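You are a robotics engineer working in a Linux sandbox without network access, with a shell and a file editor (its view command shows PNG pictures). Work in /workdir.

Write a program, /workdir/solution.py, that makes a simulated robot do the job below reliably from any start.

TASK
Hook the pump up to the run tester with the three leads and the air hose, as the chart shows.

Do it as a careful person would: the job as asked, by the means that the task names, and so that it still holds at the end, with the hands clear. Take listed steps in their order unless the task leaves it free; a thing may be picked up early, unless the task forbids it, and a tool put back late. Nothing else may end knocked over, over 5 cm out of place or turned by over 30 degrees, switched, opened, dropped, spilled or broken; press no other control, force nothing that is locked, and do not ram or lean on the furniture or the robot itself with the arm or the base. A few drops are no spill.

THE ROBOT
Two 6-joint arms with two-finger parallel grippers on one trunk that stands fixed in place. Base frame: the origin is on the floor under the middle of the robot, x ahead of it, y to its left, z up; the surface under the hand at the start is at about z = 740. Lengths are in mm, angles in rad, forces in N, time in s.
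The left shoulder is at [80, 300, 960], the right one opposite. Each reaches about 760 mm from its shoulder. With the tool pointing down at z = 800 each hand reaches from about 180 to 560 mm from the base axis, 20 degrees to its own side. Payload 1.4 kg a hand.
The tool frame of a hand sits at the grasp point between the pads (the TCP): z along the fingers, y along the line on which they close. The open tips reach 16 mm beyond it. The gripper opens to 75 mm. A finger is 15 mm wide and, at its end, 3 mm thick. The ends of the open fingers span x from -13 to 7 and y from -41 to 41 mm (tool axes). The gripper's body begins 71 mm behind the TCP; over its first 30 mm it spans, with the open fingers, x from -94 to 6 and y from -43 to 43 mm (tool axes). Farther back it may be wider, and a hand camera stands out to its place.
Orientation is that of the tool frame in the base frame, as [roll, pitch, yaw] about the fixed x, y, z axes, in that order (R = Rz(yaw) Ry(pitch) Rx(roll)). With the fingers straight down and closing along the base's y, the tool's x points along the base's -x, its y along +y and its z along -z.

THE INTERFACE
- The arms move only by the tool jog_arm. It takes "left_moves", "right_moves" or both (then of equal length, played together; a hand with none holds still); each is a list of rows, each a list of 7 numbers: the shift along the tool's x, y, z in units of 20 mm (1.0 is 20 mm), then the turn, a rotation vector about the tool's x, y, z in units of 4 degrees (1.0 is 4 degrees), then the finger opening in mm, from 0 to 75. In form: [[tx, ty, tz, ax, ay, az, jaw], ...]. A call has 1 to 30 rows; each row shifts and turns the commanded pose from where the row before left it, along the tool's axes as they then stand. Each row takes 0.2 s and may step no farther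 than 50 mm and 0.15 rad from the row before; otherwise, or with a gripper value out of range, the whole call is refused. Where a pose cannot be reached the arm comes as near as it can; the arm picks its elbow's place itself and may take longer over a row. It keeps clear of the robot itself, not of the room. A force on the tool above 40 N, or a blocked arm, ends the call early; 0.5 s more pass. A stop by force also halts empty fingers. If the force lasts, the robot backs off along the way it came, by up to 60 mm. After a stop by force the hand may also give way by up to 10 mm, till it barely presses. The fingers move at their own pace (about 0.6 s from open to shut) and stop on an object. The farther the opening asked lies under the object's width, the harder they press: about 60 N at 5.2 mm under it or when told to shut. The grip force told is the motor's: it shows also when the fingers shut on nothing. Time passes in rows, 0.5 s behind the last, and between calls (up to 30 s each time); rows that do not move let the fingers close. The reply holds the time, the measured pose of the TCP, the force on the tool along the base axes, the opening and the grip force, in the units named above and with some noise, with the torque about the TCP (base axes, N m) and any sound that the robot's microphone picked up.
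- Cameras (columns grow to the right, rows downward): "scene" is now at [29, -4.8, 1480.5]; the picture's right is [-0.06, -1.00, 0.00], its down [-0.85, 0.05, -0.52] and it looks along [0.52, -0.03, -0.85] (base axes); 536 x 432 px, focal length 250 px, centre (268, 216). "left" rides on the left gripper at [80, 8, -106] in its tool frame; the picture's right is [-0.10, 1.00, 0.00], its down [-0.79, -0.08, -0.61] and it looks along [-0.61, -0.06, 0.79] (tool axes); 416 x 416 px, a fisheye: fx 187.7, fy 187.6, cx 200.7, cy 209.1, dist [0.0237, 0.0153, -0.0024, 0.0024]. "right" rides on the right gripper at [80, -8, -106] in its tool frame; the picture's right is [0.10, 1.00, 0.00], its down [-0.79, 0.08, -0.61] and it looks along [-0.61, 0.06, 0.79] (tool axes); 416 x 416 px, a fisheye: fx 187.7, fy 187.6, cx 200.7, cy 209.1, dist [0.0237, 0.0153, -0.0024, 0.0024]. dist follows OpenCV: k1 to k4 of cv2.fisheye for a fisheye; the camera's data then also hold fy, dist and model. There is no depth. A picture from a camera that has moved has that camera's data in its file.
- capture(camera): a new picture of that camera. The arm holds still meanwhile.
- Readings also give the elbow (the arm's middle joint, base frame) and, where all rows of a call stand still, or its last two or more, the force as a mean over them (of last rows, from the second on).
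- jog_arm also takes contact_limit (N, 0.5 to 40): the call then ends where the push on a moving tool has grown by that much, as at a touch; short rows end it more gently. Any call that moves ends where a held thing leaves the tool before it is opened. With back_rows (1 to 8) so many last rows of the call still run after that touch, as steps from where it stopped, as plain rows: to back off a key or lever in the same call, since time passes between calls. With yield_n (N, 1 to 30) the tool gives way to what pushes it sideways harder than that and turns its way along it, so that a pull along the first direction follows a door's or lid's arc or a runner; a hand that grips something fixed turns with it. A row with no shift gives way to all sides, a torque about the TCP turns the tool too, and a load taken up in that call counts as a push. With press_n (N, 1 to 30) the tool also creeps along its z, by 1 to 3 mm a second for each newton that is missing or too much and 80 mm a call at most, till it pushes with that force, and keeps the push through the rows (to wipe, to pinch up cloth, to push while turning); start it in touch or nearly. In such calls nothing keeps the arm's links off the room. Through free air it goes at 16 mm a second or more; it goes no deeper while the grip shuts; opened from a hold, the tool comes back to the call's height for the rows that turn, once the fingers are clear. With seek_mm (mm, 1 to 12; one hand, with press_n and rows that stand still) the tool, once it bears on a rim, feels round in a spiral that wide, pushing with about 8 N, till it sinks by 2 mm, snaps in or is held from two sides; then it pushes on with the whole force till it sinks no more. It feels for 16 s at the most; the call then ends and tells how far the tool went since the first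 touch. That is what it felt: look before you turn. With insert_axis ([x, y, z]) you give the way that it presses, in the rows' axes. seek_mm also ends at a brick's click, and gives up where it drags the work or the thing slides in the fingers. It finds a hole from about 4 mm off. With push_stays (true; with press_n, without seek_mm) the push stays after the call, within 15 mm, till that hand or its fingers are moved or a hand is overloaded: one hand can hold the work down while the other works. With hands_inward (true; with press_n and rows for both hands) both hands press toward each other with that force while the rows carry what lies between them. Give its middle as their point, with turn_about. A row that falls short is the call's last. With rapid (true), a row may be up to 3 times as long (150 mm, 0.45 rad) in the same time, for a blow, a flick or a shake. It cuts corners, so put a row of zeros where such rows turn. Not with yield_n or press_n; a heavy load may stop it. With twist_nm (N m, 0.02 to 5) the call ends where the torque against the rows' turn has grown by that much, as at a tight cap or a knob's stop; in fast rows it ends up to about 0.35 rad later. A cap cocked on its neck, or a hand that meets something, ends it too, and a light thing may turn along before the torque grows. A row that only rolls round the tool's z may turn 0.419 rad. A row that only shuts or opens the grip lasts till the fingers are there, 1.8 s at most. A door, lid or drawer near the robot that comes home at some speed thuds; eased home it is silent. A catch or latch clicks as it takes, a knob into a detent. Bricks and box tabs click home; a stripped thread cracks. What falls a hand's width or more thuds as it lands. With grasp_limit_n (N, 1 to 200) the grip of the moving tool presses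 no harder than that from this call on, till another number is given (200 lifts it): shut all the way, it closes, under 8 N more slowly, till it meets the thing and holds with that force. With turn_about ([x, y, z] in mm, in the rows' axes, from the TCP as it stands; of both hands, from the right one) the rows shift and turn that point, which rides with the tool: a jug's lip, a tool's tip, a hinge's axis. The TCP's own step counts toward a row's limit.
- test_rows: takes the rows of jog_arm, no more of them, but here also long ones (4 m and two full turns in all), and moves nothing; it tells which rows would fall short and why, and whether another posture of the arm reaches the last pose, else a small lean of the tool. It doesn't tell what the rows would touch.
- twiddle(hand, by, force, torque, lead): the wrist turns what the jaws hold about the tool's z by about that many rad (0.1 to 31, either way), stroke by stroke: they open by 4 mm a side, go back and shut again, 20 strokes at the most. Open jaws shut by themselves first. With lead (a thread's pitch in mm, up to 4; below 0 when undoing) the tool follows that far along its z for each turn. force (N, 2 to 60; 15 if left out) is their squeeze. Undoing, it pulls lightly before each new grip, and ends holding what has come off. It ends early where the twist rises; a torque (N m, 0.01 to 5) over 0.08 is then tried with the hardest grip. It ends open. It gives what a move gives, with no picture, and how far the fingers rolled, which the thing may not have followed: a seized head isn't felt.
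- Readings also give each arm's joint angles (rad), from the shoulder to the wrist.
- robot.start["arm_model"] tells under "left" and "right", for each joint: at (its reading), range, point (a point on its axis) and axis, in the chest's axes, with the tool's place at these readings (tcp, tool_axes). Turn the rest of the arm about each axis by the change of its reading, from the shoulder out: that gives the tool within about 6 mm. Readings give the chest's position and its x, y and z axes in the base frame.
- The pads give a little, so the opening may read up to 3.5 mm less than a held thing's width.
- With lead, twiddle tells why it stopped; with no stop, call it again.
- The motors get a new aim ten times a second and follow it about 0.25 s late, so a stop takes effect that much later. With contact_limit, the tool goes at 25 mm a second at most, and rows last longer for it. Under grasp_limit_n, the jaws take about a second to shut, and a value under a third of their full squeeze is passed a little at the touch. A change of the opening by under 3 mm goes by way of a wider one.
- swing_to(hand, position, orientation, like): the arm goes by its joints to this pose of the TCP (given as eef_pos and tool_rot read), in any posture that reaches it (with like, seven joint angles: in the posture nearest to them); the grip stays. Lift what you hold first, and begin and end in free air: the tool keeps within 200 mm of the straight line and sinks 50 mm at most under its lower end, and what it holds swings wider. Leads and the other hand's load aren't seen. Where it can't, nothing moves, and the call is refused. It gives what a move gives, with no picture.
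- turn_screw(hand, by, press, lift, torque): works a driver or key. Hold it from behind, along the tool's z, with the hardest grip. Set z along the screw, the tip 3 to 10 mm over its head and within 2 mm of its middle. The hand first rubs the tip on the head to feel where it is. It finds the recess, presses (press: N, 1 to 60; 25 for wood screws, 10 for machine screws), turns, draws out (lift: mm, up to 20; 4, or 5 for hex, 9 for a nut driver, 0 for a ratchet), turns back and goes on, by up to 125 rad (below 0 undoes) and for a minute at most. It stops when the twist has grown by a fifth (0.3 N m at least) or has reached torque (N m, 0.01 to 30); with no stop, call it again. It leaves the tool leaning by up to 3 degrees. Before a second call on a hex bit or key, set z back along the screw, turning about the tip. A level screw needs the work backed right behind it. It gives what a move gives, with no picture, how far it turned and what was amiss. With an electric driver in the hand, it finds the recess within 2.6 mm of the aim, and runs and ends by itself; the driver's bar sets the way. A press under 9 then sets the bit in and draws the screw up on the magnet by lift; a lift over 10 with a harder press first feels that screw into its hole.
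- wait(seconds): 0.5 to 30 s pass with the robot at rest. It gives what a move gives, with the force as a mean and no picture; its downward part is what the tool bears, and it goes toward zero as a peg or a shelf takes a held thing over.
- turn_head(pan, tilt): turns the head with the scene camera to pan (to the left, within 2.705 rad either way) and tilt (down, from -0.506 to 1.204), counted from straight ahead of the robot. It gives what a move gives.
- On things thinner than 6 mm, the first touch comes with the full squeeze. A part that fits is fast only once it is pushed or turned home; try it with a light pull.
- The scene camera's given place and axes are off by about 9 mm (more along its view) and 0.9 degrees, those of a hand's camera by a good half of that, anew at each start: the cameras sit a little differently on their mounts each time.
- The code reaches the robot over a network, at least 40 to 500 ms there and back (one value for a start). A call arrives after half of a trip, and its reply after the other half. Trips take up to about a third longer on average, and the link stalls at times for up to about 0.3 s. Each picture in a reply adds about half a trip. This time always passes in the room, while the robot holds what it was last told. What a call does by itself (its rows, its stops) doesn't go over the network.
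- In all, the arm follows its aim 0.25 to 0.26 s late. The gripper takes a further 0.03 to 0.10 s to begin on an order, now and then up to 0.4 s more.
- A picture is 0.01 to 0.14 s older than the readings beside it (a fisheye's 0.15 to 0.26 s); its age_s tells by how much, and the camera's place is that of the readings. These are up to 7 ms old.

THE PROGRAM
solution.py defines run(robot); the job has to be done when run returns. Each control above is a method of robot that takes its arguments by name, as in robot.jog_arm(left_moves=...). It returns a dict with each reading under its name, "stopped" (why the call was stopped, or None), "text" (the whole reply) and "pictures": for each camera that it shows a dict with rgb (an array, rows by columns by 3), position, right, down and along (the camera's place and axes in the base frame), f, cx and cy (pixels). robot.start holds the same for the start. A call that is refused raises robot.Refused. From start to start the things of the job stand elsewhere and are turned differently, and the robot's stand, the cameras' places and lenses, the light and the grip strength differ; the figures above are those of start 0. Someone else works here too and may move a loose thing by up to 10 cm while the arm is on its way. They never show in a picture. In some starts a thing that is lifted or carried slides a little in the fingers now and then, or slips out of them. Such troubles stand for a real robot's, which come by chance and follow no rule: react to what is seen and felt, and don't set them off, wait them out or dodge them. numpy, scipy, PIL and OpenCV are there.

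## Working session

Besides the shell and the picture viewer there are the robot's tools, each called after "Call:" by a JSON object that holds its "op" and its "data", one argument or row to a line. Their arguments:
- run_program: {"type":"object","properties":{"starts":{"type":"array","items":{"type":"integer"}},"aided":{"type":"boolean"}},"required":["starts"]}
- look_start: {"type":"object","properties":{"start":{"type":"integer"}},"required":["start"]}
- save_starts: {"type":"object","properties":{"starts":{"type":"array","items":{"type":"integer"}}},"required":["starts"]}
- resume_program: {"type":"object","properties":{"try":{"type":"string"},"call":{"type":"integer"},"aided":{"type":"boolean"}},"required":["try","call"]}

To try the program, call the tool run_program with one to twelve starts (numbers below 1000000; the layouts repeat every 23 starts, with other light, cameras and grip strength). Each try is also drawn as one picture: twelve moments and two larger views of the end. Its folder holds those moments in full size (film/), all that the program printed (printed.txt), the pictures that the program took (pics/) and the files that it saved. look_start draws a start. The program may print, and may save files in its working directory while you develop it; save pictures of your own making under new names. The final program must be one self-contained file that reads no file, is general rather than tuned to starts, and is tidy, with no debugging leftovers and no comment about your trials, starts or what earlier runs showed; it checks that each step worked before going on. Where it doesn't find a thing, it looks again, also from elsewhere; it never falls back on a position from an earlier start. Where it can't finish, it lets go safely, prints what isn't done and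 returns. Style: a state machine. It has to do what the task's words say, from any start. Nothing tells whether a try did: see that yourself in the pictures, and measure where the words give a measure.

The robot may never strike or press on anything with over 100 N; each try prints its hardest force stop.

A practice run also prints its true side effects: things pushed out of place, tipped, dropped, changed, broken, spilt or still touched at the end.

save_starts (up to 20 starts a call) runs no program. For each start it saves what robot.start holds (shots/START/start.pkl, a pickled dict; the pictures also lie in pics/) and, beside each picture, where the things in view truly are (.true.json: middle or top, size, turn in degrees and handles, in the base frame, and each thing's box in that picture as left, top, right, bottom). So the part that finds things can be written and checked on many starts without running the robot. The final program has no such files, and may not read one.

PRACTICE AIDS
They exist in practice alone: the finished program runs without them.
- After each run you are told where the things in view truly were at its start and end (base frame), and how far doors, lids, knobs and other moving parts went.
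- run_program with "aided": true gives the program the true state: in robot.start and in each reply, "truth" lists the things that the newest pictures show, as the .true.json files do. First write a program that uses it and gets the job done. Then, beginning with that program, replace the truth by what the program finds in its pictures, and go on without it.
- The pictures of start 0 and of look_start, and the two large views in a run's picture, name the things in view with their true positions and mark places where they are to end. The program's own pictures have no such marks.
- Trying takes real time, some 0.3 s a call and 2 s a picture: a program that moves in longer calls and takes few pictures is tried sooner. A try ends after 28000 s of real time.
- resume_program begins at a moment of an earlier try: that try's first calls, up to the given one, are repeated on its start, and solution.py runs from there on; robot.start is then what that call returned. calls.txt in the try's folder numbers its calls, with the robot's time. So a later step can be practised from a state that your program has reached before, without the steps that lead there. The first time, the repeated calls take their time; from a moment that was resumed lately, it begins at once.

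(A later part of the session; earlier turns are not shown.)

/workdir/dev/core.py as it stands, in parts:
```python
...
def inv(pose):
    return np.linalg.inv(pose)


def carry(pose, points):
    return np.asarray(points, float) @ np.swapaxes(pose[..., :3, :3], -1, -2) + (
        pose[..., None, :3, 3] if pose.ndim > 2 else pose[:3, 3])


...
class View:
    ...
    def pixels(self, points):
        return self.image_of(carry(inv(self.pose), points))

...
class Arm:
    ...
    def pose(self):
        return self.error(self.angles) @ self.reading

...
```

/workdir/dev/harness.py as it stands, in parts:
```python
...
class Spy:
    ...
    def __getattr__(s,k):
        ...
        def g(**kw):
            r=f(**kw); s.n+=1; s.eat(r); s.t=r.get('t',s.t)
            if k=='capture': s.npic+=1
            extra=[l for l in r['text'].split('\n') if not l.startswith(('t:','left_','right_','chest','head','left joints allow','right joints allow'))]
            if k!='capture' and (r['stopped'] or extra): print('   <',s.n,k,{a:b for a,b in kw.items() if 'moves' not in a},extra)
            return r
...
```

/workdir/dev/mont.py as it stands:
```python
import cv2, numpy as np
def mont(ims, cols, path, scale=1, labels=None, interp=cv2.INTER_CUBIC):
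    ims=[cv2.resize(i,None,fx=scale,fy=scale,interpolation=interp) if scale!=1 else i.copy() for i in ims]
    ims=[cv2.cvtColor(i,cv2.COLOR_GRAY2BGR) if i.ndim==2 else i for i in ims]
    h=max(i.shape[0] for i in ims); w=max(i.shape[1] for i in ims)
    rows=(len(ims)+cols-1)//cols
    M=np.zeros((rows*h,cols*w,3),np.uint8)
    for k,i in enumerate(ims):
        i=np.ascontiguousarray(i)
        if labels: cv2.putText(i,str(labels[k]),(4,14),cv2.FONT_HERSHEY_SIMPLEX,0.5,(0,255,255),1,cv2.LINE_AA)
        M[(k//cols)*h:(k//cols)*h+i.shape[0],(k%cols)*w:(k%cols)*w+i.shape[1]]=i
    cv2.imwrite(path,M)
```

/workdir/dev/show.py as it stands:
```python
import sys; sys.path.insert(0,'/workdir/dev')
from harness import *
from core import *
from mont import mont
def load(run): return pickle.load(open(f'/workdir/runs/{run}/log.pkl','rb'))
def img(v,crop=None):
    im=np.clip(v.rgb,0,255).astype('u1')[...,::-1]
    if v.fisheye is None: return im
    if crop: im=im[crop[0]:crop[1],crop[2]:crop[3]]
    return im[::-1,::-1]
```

```bash
cd /workdir; sed -i "s/'right joints allow')/'right joints allow','stops so far')/" dev/harness.py; grep -v "stops so far: [0-9, a-zN]*'\]$" runs/011_start4/out.txt | awk '/== insert/{n++; c=0} n>=1&&n<=4&&c<(n==2||n==4?24:9){print; c++}' | cut -c1-120; grep -B3 -A3 "leant\|pop" runs/011_start*/out.txt | cut -c1-170 | grep -v "'stops so far: [0-9, a-zN]*'\]$" | head -20
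```

```text
== insert #75 t=158 real=201 red lead
   #76 [-16.7 -1.6 3.0 | -0.1 -0.4 -0.1] [-0.9  0.2  0.4] 10.7
   #77 [-18.1 -0.7 -0.6 | -0.1 0.0 -0.1] [-0.5  0.1 -0.2] 10.7
   #78 [-17.9 0.5 -0.5 | -0.1 0.2 -0.1] [-1.   0.   0.3] 10.7
   #79 [-17.9 0.5 -0.5 | -0.1 0.2 -0.1] [-0.6 -0.7 -0.2] 10.7
   #80 [-2.6 1.4 -0.6 | -0.2 1.0 0.9] [-3.7 -0.4  2.4] 10.7
   #81 [2.5 1.3 -0.6 | -0.6 2.0 1.3] [-11.1   1.3   7.5] 10.7
   #82 [7.2 1.3 -1.1 | -0.6 3.4 1.8] [-16.1   1.1  11.9] 10.7
   #83 [6.0 1.1 -0.8 | -0.4 0.9 0.8] [ 0.2 -0.5  2.4] 10.7
== insert #189 t=415 real=579 red lead
   #190 [-16.9 1.6 1.6 | 0.1 -0.6 0.2] [-1.4 -0.2  0.5] 10.9
   #191 [-19.1 -0.4 -0.8 | 0.0 0.4 -0.1] [-0.1  0.1  0. ] 10.9
   #192 [-17.5 0.1 0.5 | -0.0 -0.1 0.1] [-1.   0.8 -0.4] 10.9
   #193 [-17.5 0.0 0.5 | -0.0 -0.1 0.1] [-0.4  1.6 -0.7] 10.9
   #194 [-11.0 -1.5 -9.7 | 0.7 2.7 -0.7] [-4.5 -0.4 -0.3] 10.9
   #195 [-20.5 -0.4 -4.7 | 0.2 0.5 -0.2] [ 0.5  0.4 -0.9] 10.9
   #196 [-19.4 -0.0 2.5 | 0.0 -0.1 0.2] [-0.5 -0.3 -1.7] 10.9
   #197 [-18.7 -0.7 3.1 | 0.0 0.0 0.2] [-0.4 -0.1 -0.4] 10.9
   #198 [-17.5 0.4 4.7 | -0.0 -0.2 -0.0] [ 0.3 -0.2 -0.7] 10.9
   #199 [-15.9 -0.6 3.9 | -0.1 -0.1 -0.0] [-1.5  0.4 -0.8] 10.9
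   #200 [-10.8 1.0 -7.9 | 0.7 2.9 -0.9] [-4.9 -0.3  1.4] 10.9
   #201 [-22.4 2.3 -1.5 | 0.2 0.4 -0.2] [ 0.8  0.7 -0.8] 10.9
   #202 [-17.6 2.5 1.5 | -0.0 -0.7 0.4] [ 1.  -0.2 -0.1] 10.9
   #203 [-19.6 -0.8 -2.9 | 0.0 0.2 -0.3] [-0.4 -0.1 -0.5] 10.9
   #204 [-19.5 -0.8 -3.5 | -0.1 0.2 -0.1] [-1.2 -0.1  0. ] 10.9
   #205 [-16.4 0.7 -2.5 | -0.0 0.0 -0.0] [-1.  -0.5  0.3] 10.9
   #206 [-10.9 -0.8 -13.2 | 1.0 3.2 -0.7] [-5.2 -0.3  1.2] 10.9
   #207 [-20.8 -0.7 -5.9 | 0.2 0.3 -0.2] [1.  0.  0.3] 10.9
   #208 [-19.5 2.2 -1.3 | -0.1 0.0 0.0] [ 0.1 -1.3 -3.5] 10.9
   #209 [-17.2 3.6 0.4 | -0.1 0.0 0.1] [ 1.1  0.4 -1.1] 10.9
   #210 [-16.9 3.5 1.4 | -0.2 -0.2 0.1] [ 1.4  1.1 -0.1] 10.9
   #211 [-18.8 2.1 -0.3 | 0.1 0.1 -0.2] [-0.1  1.   0.5] 10.9
   #212 [-10.8 2.7 -6.5 | 0.8 2.2 -0.8] [-3.4  0.4  1. ] 10.9
== insert #256 t=530 real=810 purple lead
   #257 [-16.6 0.0 -0.3 | -0.0 0.0 -0.0] [ 0.8 -1.9 -1.5] 10.6
   #258 [-16.8 -0.4 -0.4 | -0.2 0.0 -0.0] [-0.2 -0.1 -0.2] 10.6
   #259 [-16.7 1.2 -0.9 | 0.2 -0.1 0.0] [-3.1  1.5  0.7] 10.6
   #260 [-17.5 -0.1 -0.4 | 0.1 -0.2 0.0] [ 0.6  0.5 -1. ] 10.6
   #261 [-3.4 1.0 1.0 | -0.1 0.6 0.5] [-3.8  0.3  1.4] 10.6
   #262 [2.0 0.7 0.7 | -0.8 1.6 1.1] [-10.2   2.2   6.6] 10.6
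   #263 [7.2 1.0 0.4 | -1.1 3.1 1.9] [-13.8   0.9  10.7] 10.6
   #264 [5.7 -0.1 0.4 | -0.4 0.4 0.1] [-0.4 -0.4  2.6] 10.6
== insert #335 t=712 real=1079 purple lead
   #336 [-15.4 1.1 1.0 | -0.1 -0.4 0.2] [-0.6 -0.9 -0.6] 11.0
   #337 [-16.5 0.7 0.2 | 0.3 0.1 -0.1] [-0.5  0.8  0.6] 11.0
   #338 [-17.3 0.7 -0.0 | 0.2 0.1 -0.0] [ 1.3  1.6 -0.8] 11.0
   #339 [-17.2 0.4 -0.4 | 0.2 0.2 -0.0] [0.6 1.  0.1] 10.9
   #340 [-9.6 -1.8 -8.1 | 0.2 2.5 -1.1] [-3.9 -1.2  1.1] 10.9
   #341 [-9.0 -2.6 -16.6 | 1.0 4.9 -1.6] [-6.4 -0.3  0.7] 10.9
   #342 [-9.5 -4.0 -19.0 | 1.2 6.6 -2.4] [-19.5  -4.4   5.3] 10.9
   #343 [-11.9 -6.8 -17.8 | 1.3 8.5 -3.8] [-28.7  -7.3  11.8] 10.9
   #344 [-24.8 -1.3 -8.3 | -0.3 0.7 -0.5] [ 0.7  0.3 -0.4] 10.9
   #345 [-19.2 1.1 1.9 | -0.0 -0.3 -0.1] [-0.6  0.6 -1.3] 10.9
   #346 [-17.0 1.4 3.6 | -0.3 -0.4 0.1] [ 0.4 -0.2 -0.3] 10.9
   #347 [-16.1 0.3 3.0 | 0.1 -0.0 -0.1] [ 1.2  0.7 -1.4] 10.9
   #348 [-17.2 -0.4 2.3 | 0.1 0.0 -0.2] [ 1.3  1.2 -1. ] 10.9
   #349 [-5.0 -0.7 3.4 | 0.0 1.0 -0.5] [-5.2 -0.6  4.7] 10.9
   #350 [-2.1 -0.9 3.5 | 0.6 2.3 -1.6] [-11.2  -0.6   7.2] 10.9
   #351 [-0.9 -1.1 3.5 | 1.4 4.5 -2.5] [-15.4  -1.7  12.7] 10.9
   #352 [-0.4 -1.8 2.2 | 2.1 6.6 -3.1] [-18.9  -2.3  13.1] 10.9
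   #353 [-17.5 2.6 0.2 | 0.1 -0.4 0.4] [ 0.8  0.7 -0.9] 10.9
   #354 [-19.1 0.2 -1.5 | -0.3 -0.0 -0.3] [ 0.6 -0.2 -0.3] 10.9
   #355 [-18.9 -0.8 -2.1 | -0.3 0.3 -0.1] [ 0.3  0.4 -0.5] 10.9
   #356 [-18.4 -0.2 -2.5 | 0.2 0.1 -0.0] [ 0.  -0.3  0. ] 10.9
   #357 [-9.7 0.1 -12.1 | 0.7 2.3 -0.9] [-2.8 -0.2  0. ] 10.9
   #358 [-9.6 -0.1 -19.5 | 1.6 5.0 -1.6] [-6.5 -0.8  1. ] 10.9
runs/011_start0/out.txt-   #749 [-6.3 -2.5 -0.2 | 0.3 -2.8 -1.9] [ 8.8 -2.5 -3.6] 10.8
runs/011_start0/out.txt-   #750 [-9.1 -3.1 0.8 | 0.8 -1.4 -1.3] [14.3 -4.3 -9.9] 10.8
runs/011_start0/out.txt-   #751 [-38.6 -0.1 -0.7 | -0.7 3.1 2.1] [ 0.6  0.2 -0.1] 10.8
runs/011_start0/out.txt-   #752 [-23.7 -0.3 -1.6 | -0.4 1.0 1.1] [-1.3  0.4  0.7] 10.8
--
runs/011_start1/out.txt-   #434 [-1.7 -2.2 -0.6 | 1.5 6.7 -3.8] [-18.8  -3.5  13.5] 13.5
runs/011_start1/out.txt-   < 435 jog_arm {} ['heard: snap']
runs/011_start1/out.txt-   #435 [-2.7 3.3 -0.4 | -0.6 -2.6 1.7] [10.3  1.5 -3.8] 13.5
runs/011_start1/out.txt:   < 436 jog_arm {} ['heard: pop']
runs/011_start1/out.txt-   #436 [-33.4 2.3 -3.3 | 0.8 2.1 -0.6] [ 1.   0.2 -0.9] 13.5
runs/011_start1/out.txt-   #437 [-23.2 -3.9 2.8 | -0.4 0.9 -1.0] [-1.2  0.9 -0.6] 13.5
runs/011_start1/out.txt-   #438 [-18.0 -1.6 3.0 | -0.2 -0.1 -0.0] [-3.5 -1.1  0.2] 13.5
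--
runs/011_start1/out.txt-   #464 [-1.8 -2.4 -0.1 | 1.9 6.8 -3.5] [-18.7  -2.3  11.4] 13.5
runs/011_start1/out.txt-   < 465 jog_arm {} ['heard: snap']
runs/011_start1/out.txt-   #465 [-3.5 3.5 0.5 | -0.4 -3.1 2.0] [12.7  2.2 -6.3] 13.5
runs/011_start1/out.txt:   < 466 jog_arm {} ['heard: pop']
runs/011_start1/out.txt-   #466 [-34.2 3.3 6.5 | 1.0 1.7 -0.8] [ 1.6  0.1 -0.8] 13.5
runs/011_start1/out.txt-   #467 [-23.5 -4.7 1.1 | -0.2 1.3 -1.4] [-1.3 -0.7  0.2] 13.5
runs/011_start1/out.txt-   #468 [-16.7 -0.7 5.2 | -0.2 -0.2 0.1] [ 0.7 -0.5 -0.6] 13.5
```

```bash
cd /workdir/dev; cat >> show.py <<'E'
def U(e,crop=None): return img(e['view'],crop)
def outcome(run):
    "per present: number of slides and whether snapped"
    R=[]
    for blk in open(f'/workdir/runs/{run}/out.txt').read().split('== ')[1:]:
        if blk.startswith('present'): rise=blk.split('rise ')[1].split()[0] if 'rise ' in blk else '?'; R.append([rise,'?'])
        if blk.startswith('insert'): R[-1][1]=('ok' if 'snap' in blk else 'NO')+str(blk.count('\n   #'))
    return R
E
cat > t14.py <<'E'
from show import *
ims=[];lab=[]
for r in ('011_start4','011_start0','011_start1'):
    E=[e for e in load(r) if e['tag']=='present']
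    for e,o in zip(E,outcome(r)):
        v=e['view']; a=e['arms'][e['who']=='right']; T=v.pose@inv(v.in_tool@a['mount'])@inv(e['plan']['grasp']); c=v.pixels(T[:3,3]).round().astype(int)
        im=np.clip(v.rgb[c[1]-40:c[1]+24,c[0]-24:c[0]+24]*1.6,0,255).astype('u1')[...,::-1]; im=cv2.resize(im,None,fx=4,fy=4,interpolation=cv2.INTER_CUBIC)
        for x,rr in ((0,6.5),(-24,6.5)):
            for t in np.radians(np.arange(0,360,30)):
                u=(v.pixels(carry(T,[x,rr*np.cos(t),rr*np.sin(t)]))-c+[24,40]+.5)*4; cv2.circle(im,tuple(int(k) for k in u),1,(0,255,0) if x==0 else (255,255,255),-1)
        ims.append(im[::-1,::-1]); lab.append(r[-1]+' '+' '.join(o))
mont(ims,9,'../v/a.png',labels=lab)
E
python3 t14.py
```

```text
(no output)
```

View /workdir/v/a.png

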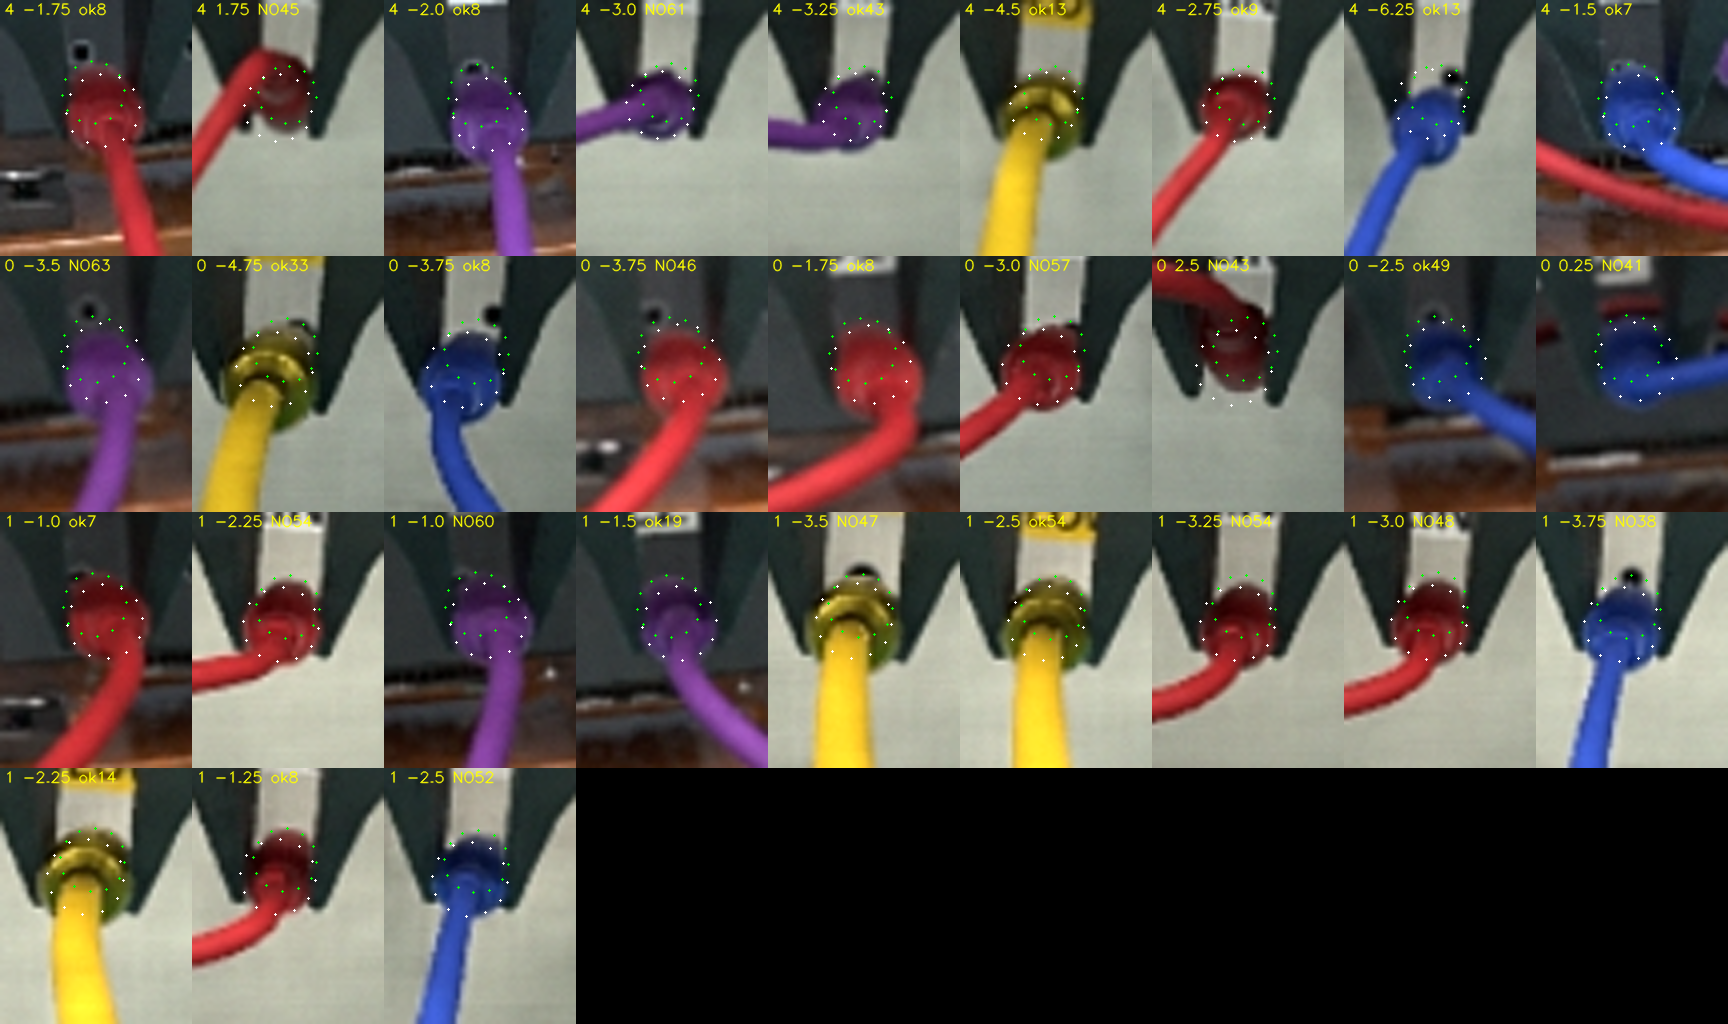

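```bash
cd /workdir; wc -l src/*.py; cat src/a_head.py src/b_geom.py src/c_panel.py
```

```text
   15 src/a_head.py
  152 src/b_geom.py
   86 src/c_panel.py
  167 src/d_plugs.py
  236 src/e_arm.py
  121 src/f_plan.py
  367 src/g_job.py
   72 src/y_faces.py
    4 src/z_run.py
 1220 total
"""Hook a pump up to a run tester with three leads and an air hose.

Poses are 4 x 4 matrices in the base frame (mm).  A plug's frame lies at its
shoulder, a socket's at its mouth; both have x along the way in and z up.
"""
import base64
from dataclasses import dataclass, field
from itertools import product

import cv2
import numpy as np
from scipy.optimize import least_squares
from scipy.spatial.transform import Rotation

TABLE = 740.0


# ---------------------------------------------------------------- geometry

def shift(x=0.0, y=0.0, z=0.0):
    pose = np.eye(4)
    pose[:3, 3] = x, y, z
    return pose


def turn(x=0.0, y=0.0, z=0.0):
    """The pose that turns by this rotation vector, in degrees."""
    pose = np.eye(4)
    pose[:3, :3] = Rotation.from_rotvec([x, y, z], degrees=True).as_matrix()
    return pose


def rotvec(pose):
    return Rotation.from_matrix(pose[..., :3, :3]).as_rotvec(degrees=True)


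def inv(pose):
    return np.linalg.inv(pose)


def carry(pose, points):
    return np.asarray(points, float) @ np.swapaxes(pose[..., :3, :3], -1, -2) + (
        pose[..., None, :3, 3] if pose.ndim > 2 else pose[:3, 3])


def from_axes(axes, place):
    left, _, right = np.linalg.svd(np.array(axes, float).T)
    pose = shift(*place)
    pose[:3, :3] = left @ right
    return pose


def heading(pose):
    return np.degrees(np.arctan2(pose[1, 0], pose[0, 0]))


def distance(a, b):
    return np.linalg.norm(a[:3, 3] - b[:3, 3])


def hand(lean=0.0, roll=0.0):
    """Tool axes for fingers that lean toward x, rolled about x, camera behind."""
    return turn(x=roll) @ turn(y=-lean) @ np.diag([-1.0, 1.0, -1.0, 1.0])


def line(a, b, step):
    """Poses on the straight way from a (left out) to b, at most step apart."""
    spin = rotvec(inv(a) @ b)
    count = int(max(distance(a, b) / step, np.linalg.norm(spin) / 6)) + 1
    return np.array([shift(*(b - a)[:3, 3] * part) @ a @ turn(*spin * part)
                     for part in np.arange(1, count + 1) / count])


class Chain:
    """Kinematics of one arm, for many postures at once."""
    JOINTS = [0, 1, 3, 4, 5, 6]

    def __init__(self, model, chest):
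        self.zero, self.limits, point, axis = (
            np.array(model[key], float)[self.JOINTS] for key in ('at', 'range', 'point', 'axis'))
        self.point = point + chest
        self.axis = axis / np.linalg.norm(axis, axis=1, keepdims=True)
        self.skew = np.cross(np.eye(3), self.axis[:, None])
        self.tool = from_axes(model['tool_axes'], np.add(model['tcp'], chest))

    def links(self, angles):
        """Tool poses, and a point on each joint's axis and that axis."""
        change = (np.atleast_2d(angles) - self.zero)[..., None, None]
        steps = np.tile(np.eye(4), (len(change), 6, 1, 1))
        steps[..., :3, :3] += np.sin(change) * self.skew + (1 - np.cos(change)) * (self.skew @ self.skew)
        steps[..., :3, 3] = self.point - (steps[..., :3, :3] @ self.point[..., None])[..., 0]
        for joint in range(1, 6):
            steps[:, joint] = steps[:, joint - 1] @ steps[:, joint]
        points = (steps[..., :3, :3] @ self.point[..., None])[..., 0] + steps[..., :3, 3]
        axes = (steps[..., :3, :3] @ self.axis[..., None])[..., 0]
        return steps[:, 5] @ self.tool, points, axes

    def forward(self, angles):
        poses = self.links(angles)[0]
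        return poses if np.ndim(angles) > 1 else poses[0]

    def solve(self, poses):
        """Joint angles for each pose, and whether they reach it."""
        wrist = carry(poses, [[0, 0, -166]])[:, 0] - self.point[0]
        angles = np.tile([0.0, 0.6, 1.4, 0.5, 1.57, 0.0], (len(poses), 1))
        angles[:, 0] = np.arctan2(wrist[:, 1], wrist[:, 0]) * self.axis[0, 2]
        miss = np.full(len(poses), np.inf)
        busy = np.arange(len(poses))
        for _ in range(30):
            tool, points, axes = self.links(angles[busy])
            goal = poses[busy]
            error = np.hstack([goal[:, :3, 3] - tool[:, :3, 3],
                               150 * np.radians(rotvec(goal[:, :3, :3] @ tool[:, :3, :3].transpose(0, 2, 1)))])
            miss[busy] = np.linalg.norm(error, axis=1)
            slope = np.concatenate([np.cross(axes, tool[:, None, :3, 3] - points), 150 * axes], 2)
            step = np.linalg.solve(slope @ slope.transpose(0, 2, 1) + 10 * np.eye(6), slope @ error[..., None])[..., 0]
            step /= np.maximum(1, np.abs(step).max(1, keepdims=True) / 0.5)
            angles[busy] = np.clip(angles[busy] + step, self.limits[:, 0] - 0.15, self.limits[:, 1] + 0.15)
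            busy = busy[miss[busy] > 0.02]
            if not len(busy):
                break
        return angles, miss < 0.5

    def room(self, angles):
        """How far the joint nearest to its stop is from it."""
        return np.minimum(angles - self.limits[:, 0], self.limits[:, 1] - angles).min(-1)


# ------------------------------------------------------------------ cameras

class View:
    """A picture with its lens and the camera's pose."""

    def __init__(self, picture):
        self.rgb = picture['rgb'].astype(np.float32)
        self.pose = from_axes([picture[key] for key in ('right', 'down', 'along')], picture['position'])
        self.focal = np.array([picture['f'], picture.get('fy', picture['f'])])
        self.centre = np.array([picture['cx'], picture['cy']])
        self.fisheye = picture.get('dist')
        self.free = np.ones(self.rgb.shape[:2], np.float32)

    def image_of(self, local):
        """Pixels of points given in the camera's axes."""
        if self.fisheye is None:
            return self.centre + self.focal * local[..., :2] / np.maximum(local[..., 2:], 1)
        radius = np.linalg.norm(local[..., :2], axis=-1, keepdims=True) + 1e-9
        angle = np.arctan2(radius, local[..., 2:])
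        bent = angle * np.polyval([*self.fisheye[::-1], 1], angle ** 2)
        return self.centre + self.focal * local[..., :2] * bent / radius

    def pixels(self, points):
        return self.image_of(carry(inv(self.pose), points))

    def sample(self, image, points, blend=cv2.INTER_LINEAR):
        """What an image of this view shows at a 2D array of points."""
        return cv2.remap(image, self.pixels(points).astype(np.float32), None, blend)

    def pixel_size(self, point):
        return np.linalg.norm(point - self.pose[:3, 3]) / self.focal[0]


def blur(image, sigma):
    return cv2.GaussianBlur(image, (0, 0), sigma) if sigma > 0.2 else image


def gray(rgb):
    return rgb @ np.array([0.3, 0.59, 0.11], np.float32)


# ------------------------------------------------------------------- panels

class Panel:
    """A front panel.  Its frame is that of its leftmost socket."""

    def __init__(self, face, left, top, sockets, height, solids):
        picture = cv2.imdecode(np.frombuffer(base64.b64decode(face), np.uint8), cv2.IMREAD_COLOR)
        self.rgb = picture[..., ::-1].astype(np.float32)
        self.left, self.top, self.sockets, self.height, self.solids = left, top, sockets, height, solids
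        self.points = self.grid(1)
        self.middle = self.points.mean((0, 1))
        self.pose = None

    def grid(self, step, wide=0, high=0):
        rows, columns = self.rgb.shape[:2]
        z, y = np.meshgrid(self.top - np.arange(-high, rows + high, step),
                           self.left - np.arange(-wide, columns + wide, step), indexing='ij')
        return np.stack([np.zeros_like(y), y, z], -1).astype(float)

    def socket(self, label):
        return self.pose @ shift(y=-self.sockets[label])

    def search(self, view, guesses, wide, high):
        """The best match within wide and high of any guessed pose, and its score."""
        size = view.pixel_size(guesses[len(guesses) // 2][:3, 3])
        step = max(2, int(size))
        face = blur(self.rgb, 0.8 * size)[::step, ::step]
        points = self.grid(step, wide, high)
        best = -1, None
        for guess in guesses:
            scores = cv2.matchTemplate(view.sample(view.rgb, carry(guess, points)), face, cv2.TM_CCOEFF_NORMED)
            _, score, _, (column, row) = cv2.minMaxLoc(scores)
            if score > best[0]:
                best = score, guess @ shift(0, wide - column * step, high - row * step)
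        return best

    def align(self, view, pose, blurs, trust=0.0):
        """Fit the face to the picture; trust holds its turn near the given one."""
        start = pose
        for sigma in blurs:
            image = blur(gray(view.rgb), sigma)
            size = view.pixel_size(carry(pose, self.middle))
            face = blur(gray(self.rgb), np.sqrt(max(0, (sigma ** 2 + 0.4) * size ** 2 - 0.4)))
            down, across = np.gradient(face)
            ridge = cv2.Laplacian(blur(face, 0.8), -1)
            weights = np.ones_like(face)
            for _ in range(12):
                world = carry(pose, self.points)
                seen = view.sample(view.free, world) > 0.99
                if seen.mean() < 0.15:
                    return pose, 0.0
                points, value, weight = self.points[seen], face[seen], weights[seen]
                found = view.sample(image, world, cv2.INTER_CUBIC)[seen]
                plane = np.column_stack([np.ones(len(points)), points[:, 1:] / 100])
                light = np.column_stack([plane * value[:, None], plane, ridge[seen]])
                for _ in range(2):
                    gains = np.linalg.lstsq(light * weight[:, None], found * weight, rcond=None)[0]
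                    error = found - light @ gains
                    spread = 2.2 * np.median(np.abs(error)) + 0.12 * abs(gains[0]) * value.std() + 0.1
                    weight = 1 / (1 + (error / spread) ** 2)
                weights[seen] = weight
                sight = points - (inv(pose) @ view.pose)[:3, 3]
                slope = np.column_stack([np.zeros(len(points)), across[seen], down[seen]])
                slope[:, 0] = -(slope * sight).sum(1) / sight[:, 0]
                slope *= (plane @ gains[:3])[:, None]
                system = np.hstack([slope, np.radians(np.cross(points, slope)), light]) * (weight / spread)[:, None]
                hold = trust * np.eye(3, system.shape[1], 3)
                step = np.linalg.lstsq(np.vstack([system, hold]),
                                       np.r_[error * weight / spread, trust * rotvec(inv(pose) @ start)], rcond=None)[0]
                pose = pose @ shift(*step[:3]) @ turn(*step[3:6])
                if np.abs(step[:6]).max() < 0.02:
                    break
        covariance = np.cov(found, value, aweights=weight)
        match = covariance[0, 1] / np.sqrt(covariance[0, 0] * covariance[1, 1] + 1e-9)
        return pose, match


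def make_panels():
    """Solids are boxes in the panel's frame: x from, to, y from, to, z from, to."""
    pump = Panel(PUMP_FACE, 18, 33, {'U1': 0, 'U2': 28, 'Z2': 56, 'OUT': 88}, 60,
                 [(0, 120, -110, 20, -60, 36), (-10, 125, -162, 62, -60, -46), (8, 120, -160, 52, -60, 170)])
    tester = Panel(TESTER_FACE, 32, 84, {'START': 0, 'LINE': 36, 'NEUTRAL': 72, 'FLOW': 120}, 62,
                   [(0, 190, -158, 36, -62, 90), (15, 110, 30, 60, -62, 0)])
    return pump, tester
```

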